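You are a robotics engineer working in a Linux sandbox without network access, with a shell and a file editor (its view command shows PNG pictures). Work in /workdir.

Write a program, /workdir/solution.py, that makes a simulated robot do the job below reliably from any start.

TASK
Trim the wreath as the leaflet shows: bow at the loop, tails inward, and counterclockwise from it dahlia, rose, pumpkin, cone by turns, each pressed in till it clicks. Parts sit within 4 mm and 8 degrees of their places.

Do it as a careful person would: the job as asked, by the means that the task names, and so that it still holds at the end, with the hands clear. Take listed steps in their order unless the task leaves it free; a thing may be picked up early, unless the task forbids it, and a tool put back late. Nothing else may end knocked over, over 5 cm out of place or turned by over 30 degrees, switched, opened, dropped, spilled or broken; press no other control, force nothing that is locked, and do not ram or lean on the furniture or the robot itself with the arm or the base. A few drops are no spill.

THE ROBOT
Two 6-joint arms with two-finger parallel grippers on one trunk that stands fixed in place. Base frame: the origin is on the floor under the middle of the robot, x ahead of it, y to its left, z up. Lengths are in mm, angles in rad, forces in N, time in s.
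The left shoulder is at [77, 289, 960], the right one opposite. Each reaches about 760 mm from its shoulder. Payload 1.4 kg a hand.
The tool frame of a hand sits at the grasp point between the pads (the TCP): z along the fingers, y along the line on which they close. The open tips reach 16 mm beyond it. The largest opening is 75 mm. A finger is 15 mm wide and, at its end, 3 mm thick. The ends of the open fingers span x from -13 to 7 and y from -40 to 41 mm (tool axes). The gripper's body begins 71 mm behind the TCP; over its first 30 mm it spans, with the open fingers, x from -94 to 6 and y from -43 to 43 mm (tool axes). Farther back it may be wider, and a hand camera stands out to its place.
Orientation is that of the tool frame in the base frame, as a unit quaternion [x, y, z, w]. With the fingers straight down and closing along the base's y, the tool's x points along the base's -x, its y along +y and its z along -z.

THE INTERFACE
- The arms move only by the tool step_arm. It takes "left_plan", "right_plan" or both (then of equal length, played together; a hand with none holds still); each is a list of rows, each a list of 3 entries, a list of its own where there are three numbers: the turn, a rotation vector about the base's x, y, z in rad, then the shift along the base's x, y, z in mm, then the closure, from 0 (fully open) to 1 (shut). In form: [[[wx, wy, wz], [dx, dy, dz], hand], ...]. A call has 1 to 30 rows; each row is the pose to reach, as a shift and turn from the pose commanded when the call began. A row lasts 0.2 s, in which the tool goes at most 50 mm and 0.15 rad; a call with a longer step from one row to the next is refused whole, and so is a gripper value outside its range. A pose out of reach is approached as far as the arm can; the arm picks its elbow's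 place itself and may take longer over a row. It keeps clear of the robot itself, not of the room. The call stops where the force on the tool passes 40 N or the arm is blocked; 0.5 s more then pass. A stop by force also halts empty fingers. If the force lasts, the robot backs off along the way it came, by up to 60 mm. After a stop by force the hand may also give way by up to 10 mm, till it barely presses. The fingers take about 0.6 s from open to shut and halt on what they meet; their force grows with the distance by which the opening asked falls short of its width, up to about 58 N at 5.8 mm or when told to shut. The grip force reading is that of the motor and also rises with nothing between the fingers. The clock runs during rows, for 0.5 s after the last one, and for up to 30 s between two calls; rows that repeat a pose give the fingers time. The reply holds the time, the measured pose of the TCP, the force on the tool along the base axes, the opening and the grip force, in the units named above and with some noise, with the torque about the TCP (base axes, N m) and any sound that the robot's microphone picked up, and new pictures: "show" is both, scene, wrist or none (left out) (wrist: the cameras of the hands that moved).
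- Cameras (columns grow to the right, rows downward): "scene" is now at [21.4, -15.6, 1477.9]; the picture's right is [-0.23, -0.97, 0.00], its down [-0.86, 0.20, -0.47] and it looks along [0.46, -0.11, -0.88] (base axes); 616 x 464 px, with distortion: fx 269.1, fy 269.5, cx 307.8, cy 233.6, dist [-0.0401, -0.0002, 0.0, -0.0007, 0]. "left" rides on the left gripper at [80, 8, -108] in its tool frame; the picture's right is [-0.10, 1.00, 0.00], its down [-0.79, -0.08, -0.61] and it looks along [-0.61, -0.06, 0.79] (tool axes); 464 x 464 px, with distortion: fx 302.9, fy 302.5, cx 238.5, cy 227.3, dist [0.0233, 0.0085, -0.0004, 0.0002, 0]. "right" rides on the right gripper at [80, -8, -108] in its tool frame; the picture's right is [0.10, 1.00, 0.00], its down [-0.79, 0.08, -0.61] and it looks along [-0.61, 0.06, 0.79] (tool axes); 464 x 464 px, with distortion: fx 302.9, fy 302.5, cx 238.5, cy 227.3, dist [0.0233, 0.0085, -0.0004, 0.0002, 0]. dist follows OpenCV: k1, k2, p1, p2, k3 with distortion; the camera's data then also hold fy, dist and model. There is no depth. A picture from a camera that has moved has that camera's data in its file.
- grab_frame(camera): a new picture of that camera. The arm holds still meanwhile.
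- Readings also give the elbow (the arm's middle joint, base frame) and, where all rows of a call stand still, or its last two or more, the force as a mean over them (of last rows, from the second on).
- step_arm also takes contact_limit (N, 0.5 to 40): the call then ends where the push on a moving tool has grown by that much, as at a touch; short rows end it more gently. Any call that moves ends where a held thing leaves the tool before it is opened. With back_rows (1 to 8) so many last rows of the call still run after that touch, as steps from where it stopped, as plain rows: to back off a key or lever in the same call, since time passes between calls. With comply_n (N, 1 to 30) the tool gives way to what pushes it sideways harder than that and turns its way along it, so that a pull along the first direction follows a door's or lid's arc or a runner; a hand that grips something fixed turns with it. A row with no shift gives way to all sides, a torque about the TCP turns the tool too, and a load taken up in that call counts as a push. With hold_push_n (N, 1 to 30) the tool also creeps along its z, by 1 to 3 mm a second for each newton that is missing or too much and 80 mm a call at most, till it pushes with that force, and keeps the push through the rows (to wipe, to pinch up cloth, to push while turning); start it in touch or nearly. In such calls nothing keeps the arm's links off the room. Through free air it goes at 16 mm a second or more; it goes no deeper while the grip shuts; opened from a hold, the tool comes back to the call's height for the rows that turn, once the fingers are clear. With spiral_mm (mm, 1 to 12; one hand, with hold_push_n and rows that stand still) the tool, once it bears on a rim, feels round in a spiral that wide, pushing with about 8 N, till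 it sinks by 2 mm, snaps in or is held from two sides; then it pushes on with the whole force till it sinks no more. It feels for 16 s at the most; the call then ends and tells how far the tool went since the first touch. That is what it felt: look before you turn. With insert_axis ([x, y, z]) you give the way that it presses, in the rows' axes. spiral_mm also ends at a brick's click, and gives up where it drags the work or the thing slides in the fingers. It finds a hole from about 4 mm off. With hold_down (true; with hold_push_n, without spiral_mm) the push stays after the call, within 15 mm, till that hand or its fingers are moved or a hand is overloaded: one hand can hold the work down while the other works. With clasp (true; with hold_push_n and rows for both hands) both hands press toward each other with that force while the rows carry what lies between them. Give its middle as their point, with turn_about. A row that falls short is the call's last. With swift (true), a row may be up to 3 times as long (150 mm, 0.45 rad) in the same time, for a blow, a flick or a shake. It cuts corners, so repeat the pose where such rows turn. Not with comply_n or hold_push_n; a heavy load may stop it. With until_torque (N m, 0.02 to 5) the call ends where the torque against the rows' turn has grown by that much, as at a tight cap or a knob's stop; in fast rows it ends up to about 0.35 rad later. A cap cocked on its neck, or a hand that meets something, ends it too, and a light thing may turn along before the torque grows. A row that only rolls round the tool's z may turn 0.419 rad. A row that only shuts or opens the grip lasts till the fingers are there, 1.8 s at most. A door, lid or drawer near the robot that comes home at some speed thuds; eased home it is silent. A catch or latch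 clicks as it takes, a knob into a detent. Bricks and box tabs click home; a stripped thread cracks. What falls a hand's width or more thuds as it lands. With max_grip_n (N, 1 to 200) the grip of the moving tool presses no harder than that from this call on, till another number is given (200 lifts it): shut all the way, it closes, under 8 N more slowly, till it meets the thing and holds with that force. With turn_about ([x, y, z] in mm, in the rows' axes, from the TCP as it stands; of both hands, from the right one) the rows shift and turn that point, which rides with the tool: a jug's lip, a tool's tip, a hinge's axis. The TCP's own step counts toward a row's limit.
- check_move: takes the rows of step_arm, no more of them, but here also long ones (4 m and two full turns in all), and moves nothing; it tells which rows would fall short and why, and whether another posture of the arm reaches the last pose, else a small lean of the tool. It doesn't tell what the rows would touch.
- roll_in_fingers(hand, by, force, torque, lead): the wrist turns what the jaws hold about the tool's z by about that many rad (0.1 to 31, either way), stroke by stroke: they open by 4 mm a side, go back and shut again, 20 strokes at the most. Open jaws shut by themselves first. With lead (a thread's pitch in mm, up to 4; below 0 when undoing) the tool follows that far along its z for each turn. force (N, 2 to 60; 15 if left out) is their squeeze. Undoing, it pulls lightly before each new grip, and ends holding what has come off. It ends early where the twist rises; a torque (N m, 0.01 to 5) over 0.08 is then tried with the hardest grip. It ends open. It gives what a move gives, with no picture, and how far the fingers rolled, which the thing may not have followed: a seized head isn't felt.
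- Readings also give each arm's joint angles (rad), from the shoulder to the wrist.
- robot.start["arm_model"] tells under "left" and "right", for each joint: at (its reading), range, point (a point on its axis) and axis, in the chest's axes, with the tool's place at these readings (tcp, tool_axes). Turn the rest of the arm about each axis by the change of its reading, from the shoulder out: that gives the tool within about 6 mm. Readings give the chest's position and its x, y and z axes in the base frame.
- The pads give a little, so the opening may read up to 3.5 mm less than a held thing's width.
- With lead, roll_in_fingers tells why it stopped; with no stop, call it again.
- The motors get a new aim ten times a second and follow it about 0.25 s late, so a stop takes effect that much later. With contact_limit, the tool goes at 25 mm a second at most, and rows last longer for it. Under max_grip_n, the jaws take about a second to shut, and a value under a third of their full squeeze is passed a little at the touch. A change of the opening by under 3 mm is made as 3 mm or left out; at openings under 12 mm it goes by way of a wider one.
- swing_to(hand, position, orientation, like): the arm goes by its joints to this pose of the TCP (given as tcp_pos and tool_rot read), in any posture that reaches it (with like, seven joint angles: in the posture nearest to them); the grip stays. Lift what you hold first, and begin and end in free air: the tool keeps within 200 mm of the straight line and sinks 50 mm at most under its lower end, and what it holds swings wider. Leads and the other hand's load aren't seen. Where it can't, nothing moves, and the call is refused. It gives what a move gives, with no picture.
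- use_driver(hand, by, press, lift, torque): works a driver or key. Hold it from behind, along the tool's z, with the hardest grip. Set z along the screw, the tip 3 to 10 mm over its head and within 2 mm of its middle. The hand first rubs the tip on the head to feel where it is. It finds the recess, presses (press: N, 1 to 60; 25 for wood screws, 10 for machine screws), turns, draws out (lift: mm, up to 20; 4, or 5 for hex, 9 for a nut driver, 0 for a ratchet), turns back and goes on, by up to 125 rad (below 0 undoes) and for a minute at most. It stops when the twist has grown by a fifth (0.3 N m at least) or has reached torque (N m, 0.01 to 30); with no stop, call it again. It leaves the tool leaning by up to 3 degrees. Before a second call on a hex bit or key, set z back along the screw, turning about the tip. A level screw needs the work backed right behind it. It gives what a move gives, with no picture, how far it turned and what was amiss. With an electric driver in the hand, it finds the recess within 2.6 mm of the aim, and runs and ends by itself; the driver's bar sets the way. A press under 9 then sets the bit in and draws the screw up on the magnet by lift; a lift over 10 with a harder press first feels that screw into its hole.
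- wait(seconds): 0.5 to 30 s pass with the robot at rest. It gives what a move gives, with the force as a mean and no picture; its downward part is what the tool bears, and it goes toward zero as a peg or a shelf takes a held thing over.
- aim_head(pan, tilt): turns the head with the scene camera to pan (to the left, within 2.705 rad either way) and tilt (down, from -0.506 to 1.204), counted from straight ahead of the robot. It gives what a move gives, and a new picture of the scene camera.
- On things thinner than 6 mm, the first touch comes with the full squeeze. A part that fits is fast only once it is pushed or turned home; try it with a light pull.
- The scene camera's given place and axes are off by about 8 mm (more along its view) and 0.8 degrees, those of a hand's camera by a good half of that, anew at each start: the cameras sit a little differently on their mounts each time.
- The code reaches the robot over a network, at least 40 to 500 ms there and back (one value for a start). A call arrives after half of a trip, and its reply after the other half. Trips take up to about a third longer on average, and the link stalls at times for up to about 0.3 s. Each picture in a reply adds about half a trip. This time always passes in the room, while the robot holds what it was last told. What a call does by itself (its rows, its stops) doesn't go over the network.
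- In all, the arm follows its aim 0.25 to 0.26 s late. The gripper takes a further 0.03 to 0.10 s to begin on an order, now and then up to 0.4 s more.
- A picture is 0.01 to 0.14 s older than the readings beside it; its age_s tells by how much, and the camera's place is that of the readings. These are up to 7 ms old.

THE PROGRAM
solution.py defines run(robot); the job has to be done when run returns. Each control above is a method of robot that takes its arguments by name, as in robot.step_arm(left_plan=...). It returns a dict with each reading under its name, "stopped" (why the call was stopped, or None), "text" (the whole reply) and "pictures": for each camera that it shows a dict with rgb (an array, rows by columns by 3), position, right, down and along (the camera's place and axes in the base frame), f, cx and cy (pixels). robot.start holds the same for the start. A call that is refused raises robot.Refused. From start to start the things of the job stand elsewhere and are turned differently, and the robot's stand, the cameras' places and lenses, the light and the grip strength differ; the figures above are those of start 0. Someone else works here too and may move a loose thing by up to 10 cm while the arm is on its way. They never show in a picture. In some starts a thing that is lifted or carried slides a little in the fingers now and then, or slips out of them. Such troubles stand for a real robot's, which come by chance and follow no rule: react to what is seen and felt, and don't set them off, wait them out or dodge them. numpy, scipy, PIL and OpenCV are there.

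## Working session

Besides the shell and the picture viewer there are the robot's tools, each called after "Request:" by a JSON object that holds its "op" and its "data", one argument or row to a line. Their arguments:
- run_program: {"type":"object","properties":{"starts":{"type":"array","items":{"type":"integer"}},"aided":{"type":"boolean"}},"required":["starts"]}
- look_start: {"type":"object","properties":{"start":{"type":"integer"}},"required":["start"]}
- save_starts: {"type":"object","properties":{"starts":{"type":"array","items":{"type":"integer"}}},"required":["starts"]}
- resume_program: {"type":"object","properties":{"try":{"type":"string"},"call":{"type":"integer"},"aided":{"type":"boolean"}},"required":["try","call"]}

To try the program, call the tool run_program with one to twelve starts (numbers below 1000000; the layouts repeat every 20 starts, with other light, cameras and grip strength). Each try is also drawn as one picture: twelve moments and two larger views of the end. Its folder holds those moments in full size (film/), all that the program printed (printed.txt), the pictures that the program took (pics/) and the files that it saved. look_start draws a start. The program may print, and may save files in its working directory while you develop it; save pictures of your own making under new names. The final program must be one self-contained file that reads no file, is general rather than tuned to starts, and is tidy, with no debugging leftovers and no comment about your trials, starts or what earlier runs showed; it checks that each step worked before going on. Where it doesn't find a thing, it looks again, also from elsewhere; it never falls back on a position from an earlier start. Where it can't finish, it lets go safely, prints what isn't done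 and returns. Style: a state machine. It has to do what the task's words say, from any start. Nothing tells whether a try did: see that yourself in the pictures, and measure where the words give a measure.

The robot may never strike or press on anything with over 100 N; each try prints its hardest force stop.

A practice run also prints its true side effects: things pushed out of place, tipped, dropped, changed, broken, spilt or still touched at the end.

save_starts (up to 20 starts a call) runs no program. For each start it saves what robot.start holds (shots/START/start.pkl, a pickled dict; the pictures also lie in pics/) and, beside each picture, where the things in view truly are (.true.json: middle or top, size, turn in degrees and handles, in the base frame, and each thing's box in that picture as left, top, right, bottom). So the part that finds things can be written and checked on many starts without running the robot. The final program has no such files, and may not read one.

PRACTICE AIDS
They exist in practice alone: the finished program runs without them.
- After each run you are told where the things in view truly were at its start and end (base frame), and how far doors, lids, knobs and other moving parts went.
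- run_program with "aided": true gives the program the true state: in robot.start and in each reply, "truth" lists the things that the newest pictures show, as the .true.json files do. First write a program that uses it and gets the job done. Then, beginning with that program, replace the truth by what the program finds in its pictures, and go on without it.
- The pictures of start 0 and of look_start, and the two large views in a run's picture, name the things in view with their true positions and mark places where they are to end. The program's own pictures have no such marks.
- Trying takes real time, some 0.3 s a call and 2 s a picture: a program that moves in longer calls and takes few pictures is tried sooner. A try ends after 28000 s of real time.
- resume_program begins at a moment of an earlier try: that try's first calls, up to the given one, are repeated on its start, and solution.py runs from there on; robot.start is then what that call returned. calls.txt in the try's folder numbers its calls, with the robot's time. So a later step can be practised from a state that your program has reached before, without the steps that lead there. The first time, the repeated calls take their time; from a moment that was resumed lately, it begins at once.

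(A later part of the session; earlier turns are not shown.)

```bash
cd /workdir; wc -l src/*; ls
```

```text
   111 src/a_head.py
   130 src/b_kin.py
    63 src/c_cam.py
   110 src/d_body.py
   222 src/e_boards.py
   149 src/f_room.py
   117 src/g_parts.py
    91 src/h_space.py
   104 src/i_pilot.py
   261 src/j_sight.py
   120 src/k_eyes.py
    71 src/k_spot.py
   256 src/l_plans.py
   107 src/m_insert.py
   384 src/z_job.py
  2296 total
dev
pics
runs
shots
solution.py
src
start0
tmp
```

```bash
cd /workdir; cat src/a_head.py src/b_kin.py src/c_cam.py src/d_body.py
```

```text
"""Trims the fall wreath: dahlias, roses, pumpkins, cones and last the bow.

Lengths are in mm and angles in rad unless a name or a call of rad() says otherwise.
"""
import functools
import itertools
import re
from dataclasses import dataclass

import cv2
import numpy as np
from scipy import ndimage
from scipy.spatial import ConvexHull
from scipy.spatial.transform import Rotation

rad = np.radians
UP = np.array([0.0, 0.0, 1.0])
TABLE_Z = 740.0
BOARD_Z = 758.0
HANDS = {"left": 1, "right": -1}
OTHER = {"left": "right", "right": "left"}


# ---------------------------------------------------------------- geometry

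def norm(v):
    return np.linalg.norm(v, axis=-1)


def unit(v):
    v = np.asarray(v, float)
    return v / np.maximum(norm(v), 1e-9)[..., None]


def angle_between(a, b):
    return np.arccos(np.clip((unit(a) * unit(b)).sum(-1), -1, 1))


def turn(vector):
    return Rotation.from_rotvec(vector).as_matrix()


def turn_vector(matrix):
    return Rotation.from_matrix(matrix).as_rotvec()


def axis_turn(axis, angle):
    """Rotation matrices about the x (0), y (1) or z (2) axis, one for each angle."""
    angle = np.asarray(angle, float)
    i, j = (axis + 1) % 3, (axis + 2) % 3
    out = np.zeros(angle.shape + (3, 3))
    out[..., axis, axis] = 1
    out[..., i, i] = out[..., j, j] = np.cos(angle)
    out[..., j, i] = np.sin(angle)
    out[..., i, j] = -out[..., j, i]
    return out


def apply(rot, v):
    return (rot @ np.asarray(v, float)[..., None])[..., 0]


def frame(z, y):
    """The axes with this z and a y as near to the given one as can be."""
    z = unit(z)
    x = unit(np.cross(y, z))
    return np.stack([x, np.cross(z, x), np.broadcast_to(z, x.shape)], -1)


@dataclass
class Pose:
    """A place and its axes; both may carry leading dimensions for many poses at once."""
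    pos: np.ndarray
    rot: np.ndarray

    def __matmul__(self, other):
        return Pose(self.pos + apply(self.rot, other.pos), self.rot @ other.rot)

    def __getitem__(self, index):
        return Pose(self.pos[index], self.rot[index])

    def inverse(self):
        back = np.swapaxes(self.rot, -1, -2)
        return Pose(-apply(back, self.pos), back)

    def place(self, points):
        """Points of this frame, in the frame around it."""
        points = np.asarray(points, float)
        if points.ndim == 1:
            return self.pos + self.rot @ points
        return points @ np.swapaxes(self.rot, -1, -2) + self.pos[..., None, :]

    def local(self, points):
        return self.inverse().place(points)

    def shifted(self, shift):
        pos = self.pos + shift
        return Pose(pos, np.broadcast_to(self.rot, pos.shape[:-1] + (3, 3)))

    def nudged(self, step):
        """Turned about its own origin by step[:3] and shifted by step[3:]."""
        return Pose(self.pos + step[3:], turn(step[:3]) @ self.rot)

    def towards(self, other, shares):
        shares = np.asarray(shares, float)[:, None]
        swing = turn_vector(other.rot @ self.rot.T)
        return Pose(self.pos + shares * (other.pos - self.pos), turn(shares * swing) @ self.rot)

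    def gap(self, other):
        """Distance and angle to another pose."""
        return norm(other.pos - self.pos), norm(turn_vector(other.rot @ np.swapaxes(self.rot, -1, -2)))
# ---------------------------------------------------------------- arm kinematics

UPPER_ARM = 264.0
FOREARM = np.array([245.0, 0.0, 60.0])
WRIST_LINK = 74.0
FLANGE_TO_TOOL = Pose(np.array([166.3, 0.0, -44.0]), np.array([[0.0, 0, 1], [0, 1, 0], [-1, 0, 0]]))
ELBOW_STRAIGHT = np.arctan2(FOREARM[2], FOREARM[0])
JOINT_LOW = np.array([-1.9, -1.45, ELBOW_STRAIGHT + 0.12, -1.5, 0.1, -2.02])
JOINT_HIGH = np.array([1.9, 2.0, 2.95, 1.5, 3.04, 2.02])
JOINT_STIFFNESS = 1000 * np.array([80.0, 80.0, 80.0, 10.0, 10.0, 10.0])
FINGERS_DOWN = np.diag([-1.0, 1.0, -1.0])
FULL_OPENING = 75.0


def arm_base(hand):
    return np.array([60.0, 300.0 * HANDS[hand], 960.0])


def forward(hand, q):
    """The tool's pose and the places of shoulder, elbow, wrist and flange for joint angles q."""
    side = HANDS[hand]
    rot = axis_turn(2, -side * q[..., 0])
    shoulder = arm_base(hand) + 20.0 * rot[..., 0]
    rot = rot @ axis_turn(1, q[..., 1])
    elbow = shoulder + UPPER_ARM * rot[..., 2]
    rot = rot @ axis_turn(1, q[..., 2] - np.pi / 2)
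    wrist = elbow + rot @ FOREARM
    rot = rot @ axis_turn(1, q[..., 3])
    flange = wrist + WRIST_LINK * rot[..., 0]
    rot = rot @ axis_turn(2, side * (q[..., 4] - np.pi / 2)) @ axis_turn(0, -side * q[..., 5])
    return Pose(flange, rot) @ FLANGE_TO_TOOL, np.stack([shoulder, elbow, wrist, flange], -2)


def inverse(hand, tool):
    """Joint angles for a tool pose, elbow up; a pose beyond reach gets an overstretched elbow."""
    side = HANDS[hand]
    flange = tool @ FLANGE_TO_TOOL.inverse()
    offset = flange.pos - arm_base(hand)
    yaw = np.arctan2(offset[..., 1], offset[..., 0])
    m = axis_turn(2, -yaw) @ flange.rot
    pitch = (np.arctan2(-m[..., 2, 0], m[..., 0, 0]) + np.pi / 2) % (2 * np.pi) - np.pi / 2
    sway = np.arcsin(np.clip(m[..., 1, 0], -1, 1))
    roll = np.arctan2(-m[..., 1, 2], m[..., 1, 1])
    out = norm(offset[..., :2]) - 20.0 - WRIST_LINK * np.cos(pitch)
    high = offset[..., 2] + WRIST_LINK * np.sin(pitch)
    length = norm(FOREARM)
    cosine = (out ** 2 + high ** 2 - UPPER_ARM ** 2 - length ** 2) / (2 * UPPER_ARM * length)
    bend = np.arccos(np.clip(cosine, -1, 1)) - np.maximum(cosine - 1, 0)
    shoulder = np.arctan2(out, high) - np.arctan2(length * np.sin(bend), UPPER_ARM + length * np.cos(bend))
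    elbow = bend + ELBOW_STRAIGHT
    return np.stack([-side * yaw, shoulder, elbow, pitch - shoulder - elbow + np.pi / 2,
                     side * sway + np.pi / 2, -side * roll], -1)


def joint_strain(hand, q, point, slant):
    """How far beyond q the soft joints have to be aimed for a point of the tool to push down with one newton.

    The push may lean, by up to a slope, towards the line in which the arm is stiffest.
    """
    places = forward(hand, q + np.vstack([np.zeros(6), 1e-4 * np.eye(6)]))[0].place(point)
    levers = (places[1:] - places[0]) / 1e-4
    bends = levers / JOINT_STIFFNESS[:, None]
    give = levers.T @ bends
    sideways = np.linalg.solve(give[:2, :2], give[:2, 2])
    return bends @ np.r_[unit(sideways) * min(norm(sideways), slant), -1.0]


def joint_room(q):
    """How far the tightest joint is from its limit."""
    return np.minimum(q - JOINT_LOW, JOINT_HIGH - q).min(-1)


def leaning(azimuth, lean, roll=0.0):
    """Tool axes with the fingers leaning from straight down towards an azimuth, the camera under them."""
    return axis_turn(2, azimuth) @ axis_turn(1, -np.asarray(lean)) @ FINGERS_DOWN @ axis_turn(2, roll)


def outward(hand, point):
    offset = np.asarray(point)[..., :2] - arm_base(hand)[:2]
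    return np.arctan2(offset[..., 1], offset[..., 0])


class ArmModel:
    """How an arm and its camera truly stand for the joint angles that the motors read.

    The errors are: six joint offsets, the base's shift and tilt, the sag of four joints,
    the play of two wrist joints, and the turn and shift of the camera on its mount.
    """
    PRIOR = np.r_[0.0, rad(0.55), np.zeros(7), rad([0.0, -1.05, 0.03, 0.0, 0.3, 0.48, 0.13, 0.14]), np.zeros(6)]
    SPREAD = np.r_[rad([0.5, 0.5, 0.5, 2.7, 2.7, 2.7]), 12.0, 12.0, 5.0,
                   rad([0.4, 0.4, 0.02, 0.03, 0.1, 0.2, 0.04, 0.05]), rad([0.35] * 3), [5.0] * 3]
    BASE_PLAY = rad(0.1)

    def __init__(self, hand, mount):
        self.hand = hand
        self.given_mount = mount
        self.errors = self.PRIOR.copy()

    def _bend(self, q, errors):
        tool, joints = forward(self.hand, q)
        weight = tool.place([-36.0, 0.0, -96.0])
        radial = unit(joints[..., 0, :] - arm_base(self.hand))
        shoulder, elbow, wrist, flange = np.moveaxis((joints * radial[..., None, :]).sum(-1), -1, 0)
        at_wrist = (weight * radial).sum(-1) - wrist + 0.25 * (flange - wrist)
        at_elbow = at_wrist + 2.0 * (wrist - elbow)
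        at_shoulder = at_elbow + 3.25 * (elbow - shoulder)
        sway_axis = HANDS[self.hand] * np.cross(unit(joints[..., 3, :] - joints[..., 2, :]), np.cross(UP, radial))
        at_flange = (np.cross(UP, weight - joints[..., 3, :]) * sway_axis).sum(-1)
        torques = np.stack([at_shoulder, at_elbow, at_wrist, at_flange], -1) * 0.00981
        bend = np.zeros(np.broadcast_shapes(q.shape, errors[..., :6].shape)) + errors[..., :6]
        bend[..., 1:5] += errors[..., 11:15] * torques
        bend[..., 3:5] += errors[..., 15:17] * np.tanh(torques[..., 2:] / 0.1)
        return bend

    def _base(self, errors):
        tilt = axis_turn(0, errors[..., 9]) @ axis_turn(1, errors[..., 10])
        return Pose(arm_base(self.hand) + errors[..., 6:9] - tilt @ arm_base(self.hand), tilt)

    def tool(self, q, errors=None):
        errors = self.errors if errors is None else errors
        return self._base(errors) @ forward(self.hand, q + self._bend(q, errors))[0]

    def mount(self, errors=None):
        errors = self.errors if errors is None else errors
        return Pose(self.given_mount.pos + errors[..., 20:], turn(errors[..., 17:20]) @ self.given_mount.rot)

    def joints(self, tool):
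        """The motor angles that bring the tool truly to this pose."""
        q = inverse(self.hand, self._base(self.errors).inverse() @ tool)
        return q - self._bend(q - self._bend(q, self.errors), self.errors)
# ---------------------------------------------------------------- cameras

def given_pose(picture):
    u, _, v = np.linalg.svd(np.array([picture["right"], picture["down"], picture["along"]], float).T)
    return Pose(np.array(picture["position"], float), u @ v)


class View:
    """A picture with its lens and the camera's pose as far as it is known."""

    def __init__(self, camera, picture):
        self.camera = camera
        self.rgb = np.ascontiguousarray(picture["rgb"])
        self.focal = np.array([picture["f"], picture.get("fy", picture["f"])], float)
        self.centre = np.array([picture["cx"], picture["cy"]], float)
        self.dist = np.array(picture.get("dist", np.zeros(5)), float)
        self.pose = given_pose(picture)
        self.q = self.tool = self.opening = None

    def pixels(self, local):
        """Pixels of points given in the camera's axes; points behind it fall far outside."""
        xy = local[..., :2] / np.maximum(local[..., 2:], 1e-3)
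        xy = xy / np.maximum(norm(xy) / 2.0, 1.0)[..., None]
        x, y = xy[..., 0], xy[..., 1]
        k1, k2, p1, p2, k3 = self.dist
        r = x * x + y * y
        gain = 1 + r * (k1 + r * (k2 + r * k3))
        bent = np.stack([x * gain + 2 * p1 * x * y + p2 * (r + 2 * x * x),
                         y * gain + p1 * (r + 2 * y * y) + 2 * p2 * x * y], -1)
        return bent * self.focal + self.centre

    def project(self, points):
        return self.pixels((np.asarray(points, float) - self.pose.pos) @ self.pose.rot)

    def rays(self, pixels):
        matrix = np.array([[self.focal[0], 0, self.centre[0]], [0, self.focal[1], self.centre[1]], [0, 0, 1]])
        flat = cv2.undistortPoints(np.asarray(pixels, float).reshape(-1, 1, 2), matrix, self.dist)[:, 0]
        return unit(np.c_[flat, np.ones(len(flat))] @ self.pose.rot.T)

    def at_height(self, pixels, z):
        rays = self.rays(pixels)
        return self.pose.pos + rays * ((z - self.pose.pos[2]) / np.minimum(rays[:, 2], -1e-3))[:, None]

    def inside(self, pixels, border=0):
        return ((pixels >= border) & (pixels <= np.array(self.rgb.shape[1::-1]) - 1 - border)).all(-1)


def sample(image, pixels, outside=0.0):
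    """An image's values at pixels of any shape, interpolated."""
    flat = np.asarray(pixels, np.float32).reshape(-1, 2)
    padded = np.zeros((-(-len(flat) // 512) * 512, 2), np.float32)
    padded[:len(flat)] = flat
    values = cv2.remap(image, padded.reshape(-1, 512, 2), None, cv2.INTER_LINEAR,
                       borderMode=cv2.BORDER_CONSTANT, borderValue=(outside,) * 4)
    return values.reshape((-1,) + image.shape[2:])[:len(flat)].reshape(np.shape(pixels)[:-1] + image.shape[2:])


def blur(image, sigma):
    return cv2.GaussianBlur(image, (0, 0), sigma)


def disc(radius):
    return cv2.getStructuringElement(cv2.MORPH_ELLIPSE, (2 * radius + 1, 2 * radius + 1))
# ---------------------------------------------------------------- moving the arms

MOST_ROWS = 30


class Setback(Exception):
    """A step hasn't worked."""


class Body:
    """Both arms, moved by their true poses as far as the calibration knows them."""

    def __init__(self, robot):
        self.robot = robot
        self.reading = dict(robot.start)
        self.clicks = 0
        self.play = dict.fromkeys(HANDS, 0.0)
        self.closure = {hand: float(np.clip(1 - self.width(hand) / FULL_OPENING, 0, 1)) for hand in HANDS}
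        self.models = {hand: ArmModel(hand, self.read(hand).inverse() @ given_pose(robot.start["pictures"][hand]))
                       for hand in HANDS}

    def read(self, hand):
        return Pose(np.array(self.reading[hand + "_tcp_pos"], float),
                    Rotation.from_quat(self.reading[hand + "_tool_rot"]).as_matrix())

    def width(self, hand):
        return float(self.reading[hand + "_width"])

    def force(self, hand):
        return np.array(self.reading[hand + "_wrist_force"], float)

    def q(self, hand, read=None):
        """The joint angles, with the play of the first joint taken out."""
        return inverse(hand, self.read(hand) if read is None else read) - np.eye(6)[0] * self.play[hand]

    def tool(self, hand):
        return self.models[hand].tool(self.q(hand))

    def call(self, control, **arguments):
        before = {hand: self.q(hand)[0] for hand in HANDS}
        try:
            reply = getattr(self.robot, control)(**arguments)
        except self.robot.Refused as refusal:
            raise Setback(f"the robot refused {control} ({refusal})") from refusal
        self.reading.update(reply)
        self.clicks += bool(re.search(r"heard:.*(snap|click)", reply["text"]))
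        for hand in HANDS:
            slack = self.play[hand] + self.q(hand)[0] - before[hand]
            self.play[hand] = np.clip(slack, -ArmModel.BASE_PLAY, ArmModel.BASE_PLAY)
        return reply

    def look(self, hand):
        view = View(hand, self.call("grab_frame", camera=hand)["pictures"][hand])
        view.q = self.q(hand, view.pose @ self.models[hand].given_mount.inverse())
        view.opening = self.width(hand)
        return self.repose(view)

    def repose(self, view):
        """Gives a hand's picture the camera pose of the present calibration."""
        model = self.models[view.camera]
        view.tool = model.tool(view.q)
        view.pose = view.tool @ model.mount()
        return view

    def follow(self, hand, path, pace=1.0, rest=0, start=None, **options):
        """Moves through a list of joint angles; tells why it was stopped, or None.

        The path counts from where the arm is, or, while it pushes, from the start it was aimed at.
        """
        path = np.vstack([self.q(hand) if start is None else start, path])
        fine = np.concatenate([np.linspace(a, b, 40, endpoint=False) for a, b in zip(path, path[1:])] + [path[-1:]])
        poses = forward(hand, fine)[0]
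        shift = norm(np.diff(poses.pos, axis=0)) / 44.0
        swing = norm(turn_vector(poses.rot[1:] @ np.swapaxes(poses.rot[:-1], 1, 2))) / 0.135
        rows = np.r_[0, np.cumsum(np.maximum(shift, swing) / pace + 1e-9)]
        marks = np.linspace(0, rows[-1], int(np.ceil(rows[-1])) + 1)[1:]
        stations = np.stack([np.interp(marks, rows, joint) for joint in fine.T], 1)
        stations = np.vstack([stations] + [stations[-1]] * rest)
        origin = poses[0]
        for chunk in np.array_split(stations, -(-len(stations) // MOST_ROWS)):
            aims = forward(hand, chunk)[0]
            stopped = self.step(hand, aims.pos - origin.pos, turn_vector(aims.rot @ origin.rot.T), **options)["stopped"]
            if stopped:
                return stopped
            origin = aims[-1]
        return None

    def step(self, hand, shifts, turns=None, **options):
        turns = np.zeros((len(shifts), 3)) if turns is None else turns
        plan = [[list(map(float, a)), list(map(float, b)), self.closure[hand]] for a, b in zip(turns, shifts)]
        return self.call("step_arm", **{hand + "_plan": plan}, **options)

    def straight(self, hand, goal, **options):
        here = self.tool(hand)
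        count = 1 + int(here.gap(goal)[0] / 25 + here.gap(goal)[1] / 0.15)
        return self.follow(hand, self.models[hand].joints(here.towards(goal, np.arange(1, count + 1) / count)), **options)

    def settle(self, hand, goal, within=1.0, tries=4):
        """Corrects what the soft joints leave of a move; tells how far off the tool still is."""
        for attempt in range(tries):
            if self.tool(hand).gap(goal)[0] < within or self.straight(hand, goal, pace=0.3):
                break
        return self.tool(hand).gap(goal)[0]

    def grip(self, hand, opening, **options):
        closure = float(np.clip(1 - opening / FULL_OPENING, 0, 1))
        if closure != self.closure[hand]:
            self.closure[hand] = closure
            self.step(hand, np.zeros((2, 3)), **options)
        return self.width(hand)
```

```bash
cd /workdir; cat src/z_job.py
```

```text
# ---------------------------------------------------------------- the job, as a state machine

LEAST_LIKENESS = 200.0
MOST_ROUNDS = 18
MOST_SETBACKS = 60


class Job:
    """Each state is a method that returns the next state, or None at the end."""

    def __init__(self, robot):
        self.body = Body(robot)
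        self.pilot = Pilot(self.body)
        self.room = self.calibration = self.planner = self.scene = self.places = None
        self.whites = {}
        self.part = self.hand = self.hole = self.handover = self.in_hand = None
        self.rounds = dict.fromkeys(KINDS, 0)
        self.duds, self.tried, self.missed, self.silent = [], [], [], []
        self.handlings = self.setbacks = 0

    def run(self, state):
        while state is not None:
            checkpoint(self, state)  #dev
            try:
                state = state()
            except (Setback, ValueError, IndexError) as setback:
                print(f"Setback: {setback}.")
                note("SETBACK", setback, "" if isinstance(setback, Setback) else traceback.format_exc())  #dev
                self.setbacks += 1
                state = self.recover if self.setbacks < MOST_SETBACKS + 4 else None
        self.report()

    def survey(self):
        """Finds the ring and what stands round it."""
        for hand in HANDS:
            self.park(hand)
        for pan, tilt in ((0.0, 1.0), (0.0, 0.85), (0.25, 1.1), (-0.25, 1.1)):
            self.scene = View("scene", self.body.call("aim_head", pan=pan, tilt=tilt)["pictures"]["scene"])
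            self.room = self.pilot.room = find_room(self.scene)
            if self.room is not None:
                return self.calibrate
        return None

    def calibrate(self):
        """Learns from the holes how the arms and cameras truly stand."""
        room = self.room
        self.calibration = Calibration(self.body.models, room.boards)
        pixels = self.scene.project(self.calibration.holes())
        for hand in HANDS:
            views, counts = [], []
            for q in calibration_tour(self.pilot, hand):
                if self.pilot.travel(hand, q):
                    views.append(self.body.look(hand))
                    counts.append(len(self.calibration.add(views[-1])))
            note("holes", counts)  #dev
            if np.count_nonzero(counts) < max(3, 0.6 * len(counts)):
                raise Setback("the ring's holes aren't where they seemed to be")
            self.calibration.add_fingertips(views)
            self.whites[hand] = table_colour([self.body.repose(view) for view in views], room.ring)
            self.park(hand)
        self.calibration.digest()
        self.scene.pose = trued_pose(self.scene, pixels, self.calibration.holes())
        self.whites["scene"] = table_colour([self.scene], room.ring)
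        again = find_room(self.scene) or room
        room.block, room.leaflet, room.wall, room.front = again.block, again.leaflet, again.wall, again.front
        self.planner, self.places = Planner(self.pilot), [board.where for board in room.boards]
        return self.choose

    def choose(self):
        """Looks over the table and settles on the next part."""
        self.overlook()
        if not self.due():
            return None
        self.planner.loose = self.likely_parts(self.scene)
        return self.examine if self.settle_on(self.planner.loose) else self.search

    def search(self):
        """Looks for a missing part from close by, all over the table."""
        self.room.front = GRID_X[0]
        for hand in HANDS:
            for q in search_tour(self.pilot, hand):
                if self.pilot.travel(hand, q) and self.settle_on(self.likely_parts(self.body.look(hand))):
                    self.park(OTHER[self.hand])
                    return self.examine
            self.park(hand)
        self.rounds[self.due()[0]] += MOST_ROUNDS // 3
        return self.choose

    def examine(self):
        """Finds how the part and its near neighbours lie, from close looks."""
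        planner, sights = self.planner, []
        for count, q in enumerate(close_views(planner, self.hand, self.part.middle)):
            self.travel(self.hand, q)
            sights.append(self.sight(self.hand))
            if count:
                fit, score = self.seek_on_table(self.part, sights)
                directions = np.array([sight.camera.pos for sight in sights]) - fit.part.middle
                if score < 0 or fit.stem > 15 and angle_between(directions[:, None], directions).max() > rad(40):
                    break
        note("EXAMINE", self.part.kind.name, self.hand, fit.part.middle, "tilt", np.degrees(angle_between(fit.part.axis, UP)), "score", score, "head", fit.head, "stem", fit.stem, "true", truth_near(self.part.kind, fit.part.middle))  #dev
        if score < LEAST_LIKENESS or (fit.stem < 6 and fit.head < 0.4):
            self.duds.append(self.part)
            raise Setback(f"no {self.part.kind.name} is where one seemed to be")
        self.part = fit.part
        self.hole = planner.hole_of(self.part)
        if self.hole is not None:
            return self.press_home
        for i, other in enumerate(planner.loose):
            if norm(other.middle - self.part.middle) < (85 if other.kind.round and self.part.kind.round else 120):
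                fit, score = self.seek_on_table(other, sights)
                planner.loose[i] = fit.part if score > LEAST_LIKENESS else other
        return self.pick

    def pick(self):
        body, hand, part = self.body, self.hand, self.part
        grasp = self.planner.best_grasp(hand, part, self.missed)
        if grasp.cost > 1.5:
            grasp = min(grasp, self.planner.best_grasp(OTHER[hand], part, self.missed), key=lambda each: each.cost)
        hand = self.hand = grasp.hand
        note("GRASP", hand, "cost", grasp.cost, grasp.tool.pos, "z", grasp.tool.rot[:, 2] * 10, "open", grasp.opening, "axis in hand", grasp.held.axis * 10)  #dev
        if not np.isfinite(grasp.cost):
            raise Setback(f"the {part.kind.name} is out of reach")
        self.missed.append(grasp.tool)
        self.park(OTHER[hand])
        body.grip(hand, grasp.opening)
        self.travel(hand, body.models[hand].joints(lifted(grasp.tool, grasp.opening)))
        sight = self.sight(hand)
        shown = likeness(part, sight)[0]
        note("  last look", shown)  #dev
        if shown < 0:
            raise Setback(f"the {part.kind.name} is no longer there")
        if body.straight(hand, grasp.tool, pace=0.4) or body.settle(hand, grasp.tool, 1.2, tries=2) > 5:
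            raise Setback(f"the way to the {part.kind.name} is blocked")
        self.close_on(hand, grasp, part.on(body.tool(hand).inverse()))
        self.rise(hand)
        self.missed.pop()
        return self.inspect

    def inspect(self):
        """Measures with both hands' cameras how the part sits in the fingers."""
        body, hand, other = self.body, self.hand, OTHER[self.hand]
        middle = lift(self.room.ring.where[:2], PASS_Z)
        self.park(other)
        tool, held = Pose(middle, leaning(outward(hand, middle), rad(35))), self.pilot.loads[hand]
        self.travel(hand, body.models[hand].joints(lifted(tool, body.width(hand), held)))
        tool = body.tool(hand)
        sights = [self.sight(hand, tool, 0.3)]
        for attempt in range(3):
            q = side_view(self.pilot, hand, sights)
            if q is not None and self.pilot.travel(other, q):
                sights.append(self.sight(other, tool, 1.2))
            fit, score = seek_part(held.kind, sights, held.middle, 12.0, expected=held)
            note("INSPECT", hand, "w", body.width(hand), "middle", fit.part.middle, "axis", fit.part.axis * 10, "tip moved", fit.part.pose.pos - held.pose.pos, "score", score, "head", fit.head, "stem", fit.stem, "doubt", np.degrees(fit.tilt_doubt), fit.place_doubt)  #dev
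            held = self.pilot.loads[hand] = fit.part
            if fit.tilt_doubt < rad(2.2) and fit.stem > 20:
                break
        self.check_load(hand)
        self.in_hand = seen_in_hand(held, sights[0])
        cost = self.planner.best_seat(hand, held)[0] + (0 if body.width(hand) > 0.7 * held.kind.width else np.inf)
        note("  seat cost", cost)  #dev
        if cost > 1.5 and self.handlings < 5:
            self.handover = self.planner.best_pass(hand, held)
            if self.handover is not None and self.handover[1].cost + PASS_COST < cost:
                return self.hand_over
        return self.insert if cost < 6 else self.lay_down

    def hand_over(self):
        """Passes the part to the other hand, which takes it in a better grip."""
        body, giver, (tool, grasp) = self.body, self.hand, self.handover
        taker = grasp.hand
        note("PASS", giver, "cost", grasp.cost, "width", grasp.width, "axis in taker", grasp.held.axis * 10, "giver z", tool.rot[:, 2] * 10, "taker z", grasp.tool.rot[:, 2] * 10)  #dev
        self.handlings += 1
        self.park(taker)
        self.travel(giver, body.models[giver].joints(tool))
        goal = body.tool(giver) @ tool.inverse() @ grasp.tool
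        body.grip(taker, grasp.opening)
        self.travel(taker, body.models[taker].joints(backed(goal, 55)))
        body.settle(taker, backed(goal, 55), 1.5, tries=1)
        try:
            if body.straight(taker, goal, pace=0.3) or body.settle(taker, goal, 1.2, tries=2) > 4:
                raise Setback("the hands met")
            self.check_load(giver)
            self.close_on(taker, grasp, self.pilot.loads[giver].on(body.tool(taker).inverse() @ body.tool(giver)))
            body.grip(giver, body.width(giver) + 12)
            self.pilot.loads[giver], self.hand = None, taker
        finally:
            empty = OTHER[self.hand]
            body.straight(empty, backed(body.tool(empty), 55), pace=0.4)
        self.check_load(taker)
        return self.inspect

    def insert(self):
        """Sets the peg into a hole and presses it home, if the fingers leave room for that."""
        body, hand, ring = self.body, self.hand, self.room.ring
        self.park(OTHER[hand])
        held = self.pilot.loads[hand]
        cost, hole, rot = self.planner.best_seat(hand, held)
        rot = rot @ held.pose.rot.T
        note("SEAT", hole, "cost", cost, "z", rot[:, 2] * 10)  #dev
        self.travel(hand, hole_view(self.planner, hand, Pose(ring.holes()[hole] - rot @ held.pose.pos, rot), ring.holes()[hole]))
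        sight = self.sight(hand, body.tool(hand), 0.3)
        before = ring.holes()[hole]  #dev
        self.calibration.relocate(ring, ring.where, 2.5)
        seen = self.calibration.add(sight.view, needed=4.0)
        self.calibration.digest()
        slid = norm(seen_in_hand(held, sight) - self.in_hand).max()
        note("  holes", seen, hole in seen, "moved", ring.holes()[hole] - before, "slid", slid)  #dev
        if not any(seen < len(HOLE_KINDS)):
            raise Setback("the ring's holes aren't where they were")
        if slid > 2.0 + self.handlings / 2:
            raise Setback(f"the {held.kind.name} has slid in the fingers")
        tool = Pose(ring.holes()[hole] - rot @ held.pose.pos, rot)
        self.travel(hand, body.models[hand].joints(lifted(tool, body.width(hand), held)))
        if body.straight(hand, tool.shifted(12 * UP), pace=0.5):
            raise Setback("the way to the hole is blocked")
        insertion = Insertion(body, hand, held, rot, ring.holes()[hole])
        if not any(insertion.peck() for attempt in range(10)):
            insertion.withdraw()
            raise Setback(f"the {held.kind.name} didn't find its hole")
        room = self.planner.finger_room(tool.shifted(-PEG_LENGTH * UP), body.width(hand))
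        insertion.lower(room)
        clicked = room > 1.5 and norm(held.middle) < 25 and insertion.press(25.0, -PEG_LENGTH)
        note("DONE" if clicked else "SET", hole, "pecks", len(insertion.touches) + 1, "room", room, "tip", insertion.offset())  #dev
        self.release(hand)
        self.part = seated(ring, hole)
        if clicked:
            self.planner.filled.add(hole)
        return self.choose if clicked else self.examine

    def press_home(self):
        """Presses with the fingertips on a part that stands in its hole."""
        body, kind = self.body, self.part.kind
        crown, opening = self.part.pose.place(kind.corners[:, 2].max() * UP), 14.0 * kind.round
        hand, tool = self.planner.best_press(crown, opening)
        note("TAMP", hand, crown, "z", tool.rot[:, 2] * 10)  #dev
        self.park(OTHER[hand])
        body.grip(hand, opening)
        self.travel(hand, body.models[hand].joints(lifted(tool.shifted(15 * UP), opening)))
        touch = Touch(body, hand, FINGER_END, tool.rot, crown)
        for height in (12.0, 7.0, 7.0):
            touch.go(touch.joints([0.0, 0.0], height))
        touch.push(1.5, sink=8.0)
        clicked = touch.press(30.0, 12.0)
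        note("DONE" if clicked else "SILENT", self.hole)  #dev
        self.rise(hand)
        self.silent = [hole for hole in self.silent if hole != self.hole] if clicked else self.silent + [self.hole]
        if clicked or self.silent.count(self.hole) > 2:
            self.planner.filled.add(self.hole)
            return self.choose
        self.hand = hand
        body.grip(hand, FULL_OPENING)
        return self.examine

    def lay_down(self):
        """Lets go of the part on the table inside the ring."""
        body, hand = self.body, self.hand
        held = self.pilot.loads[hand]
        places = lift(self.room.ring.where[:2] + square_grid(32.0, 32.0).reshape(-1, 2), TABLE_Z)
        crowding = tightness(parts_distance(self.planner.loose, places + 20 * UP) - 35) + norm(places - places[4]) / 50
        swing, lean = grid_of(rad(np.arange(-180, 180, 20)), rad(np.arange(-30, 51, 10)))
        rot = leaning(swing, lean)
        lowest = (held.pose.place(held.kind.corners) @ rot[:, 2].T).min(0)
        tools = Pose(places[crowding.argmin()] - apply(rot, held.middle) * [1, 1, 0] + np.outer(2 - lowest, UP), rot)
        tool = tools[(self.planner.pose_costs(hand, tools, body.width(hand) + 10) - rot[:, 2] @ held.axis).argmin()]
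        self.park(OTHER[hand])
        self.travel(hand, body.models[hand].joints(lifted(tool, body.width(hand), held)))
        body.straight(hand, tool, pace=0.4)
        self.release(hand)
        return self.choose

    def recover(self):
        """Brings the hands into the free air and goes on with what they still hold."""
        self.body.call("wait", seconds=0.5)
        for hand in HANDS:
            if self.body.width(hand) < 3:
                self.pilot.loads[hand] = None
            self.rise(hand)
        if self.planner is None:
            return self.survey if self.setbacks < 4 else None
        if self.pilot.loads[self.hand or "left"] is None:
            return self.choose
        self.handlings += 1
        if self.handlings > 6 or self.setbacks >= MOST_SETBACKS:
            return self.lay_down
        self.overlook()
        return self.inspect

    def report(self):
        filled = self.planner.filled if self.planner else set()
        for hole, kind in enumerate(HOLE_KINDS):
            if hole not in filled or hole in self.silent:
                print(f"Not done: the {kind.name} at hole {hole}", "didn't click." if hole in filled else "isn't in.")
        print(f"{len(filled - set(self.silent))} of {len(HOLE_KINDS)} parts have clicked home.")

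    # Steps that the states share.

    def due(self):
        """The kinds that are still to be done, in the leaflet's order."""
        return [kind for kind in KINDS
                if self.planner.free_holes(kind) and self.rounds[kind] < MOST_ROUNDS and self.setbacks < MOST_SETBACKS]

    def overlook(self):
        """Takes a new picture of the table, clear of the arms, and follows any board that has been moved."""
        for hand in HANDS:
            self.park(hand)
        view = View("scene", self.body.call("grab_frame", camera="scene")["pictures"]["scene"])
        view.pose = self.scene.pose
        for board, place in zip(self.room.boards, self.places):
            where = traced(board, place, self.scene, view)
            if norm((where - board.where) * [1, 1, 130]) > 7:
                note("BOARD MOVED", where - board.where)  #dev
                self.calibration.relocate(board, where, 4.0)
        self.scene, self.places = view, [board.where for board in self.room.boards]

    def likely_parts(self, view):
        """The loose parts that a picture shows, as many of each kind as are missing."""
        planner = self.planner
        spots = spot_parts(view, self.whites[view.camera], self.room, planner.sockets(), planner.placed())
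        for spot in spots:
            spot.score -= 0.3 * sum(same_place(spot.part, dud) for dud in self.duds)
        spots = sorted((spot for spot in spots if spot.score > 0.3), key=lambda spot: -spot.score)
        note("spots", [(s.part.middle[:2].round().tolist(), round(float(s.score), 2)) for s in spots if s.part.kind is self.due()[0]][:6])  #dev
        return [part for kind in KINDS for part in
                [spot.part for spot in spots if spot.part.kind is kind][:len(planner.free_holes(kind))]]

    def settle_on(self, parts):
        """Chooses the part of the due kind that has given least trouble; tells whether there is one."""
        candidates = [part for part in parts if [part.kind] == self.due()[:1]]
        if candidates:
            self.part = min(candidates, key=lambda part: sum(same_place(part, other) for other in self.tried))
            self.planner.loose = [part for part in self.planner.loose if not same_place(part, self.part)]
            self.tried.append(self.part)
            self.hand = min(HANDS, key=lambda hand: norm(self.part.middle - arm_base(hand)))
            self.rounds[self.part.kind] += 1
            self.handlings = 0
        return bool(candidates)

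    def sight(self, hand, frame=None, doubt=0.5):
        hands = [(self.body.tool(each), self.body.width(each)) for each in (HANDS if frame else [hand])]
        return Sight(self.body.look(hand), self.whites[hand], hands, frame, doubt)

    def seek_on_table(self, part, sights):
        return seek_part(part.kind, sights, lift(part.middle[:2], 774.0), [24.0, 24.0, 21.0], self.planner.sockets())

    def check_load(self, hand):
        if self.pilot.loads[hand] is not None and self.body.width(hand) < 3:
            raise Setback(f"the {self.pilot.loads[hand].kind.name} has slipped out of the fingers")

    def travel(self, hand, q):
        arrived = self.pilot.travel(hand, q)
        self.check_load(hand)
        if not arrived:
            raise Setback(f"the {hand} hand didn't get through")

    def park(self, hand):
        if not self.pilot.rest(hand):
            raise Setback(f"the {hand} hand didn't get to its rest")
        if self.pilot.loads[hand] is None:
            self.body.grip(hand, FULL_OPENING)

    def rise(self, hand):
        tool = self.body.tool(hand)
        goal = lifted(tool, self.body.width(hand), self.pilot.loads[hand])
        if tool.gap(goal)[0] > 4:
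            self.body.straight(hand, goal, pace=0.4)
        self.check_load(hand)

    def close_on(self, hand, grasp, held):
        width = self.body.grip(hand, 0.0)
        if not 0.35 * grasp.width < width < grasp.width + 18:
            self.body.grip(hand, grasp.opening)
            raise Setback(f"the fingers missed the {held.kind.name}")
        self.pilot.loads[hand] = Part(held.kind, held.pose.shifted([0.0, grasp.held.middle[1] - held.middle[1], 0.0]))

    def release(self, hand):
        self.body.grip(hand, self.body.width(hand) + 9)
        self.pilot.loads[hand] = None
        self.rise(hand)
        self.body.grip(hand, FULL_OPENING)


def run(robot):
    job = Job(robot)
    job.run(job.survey)
```

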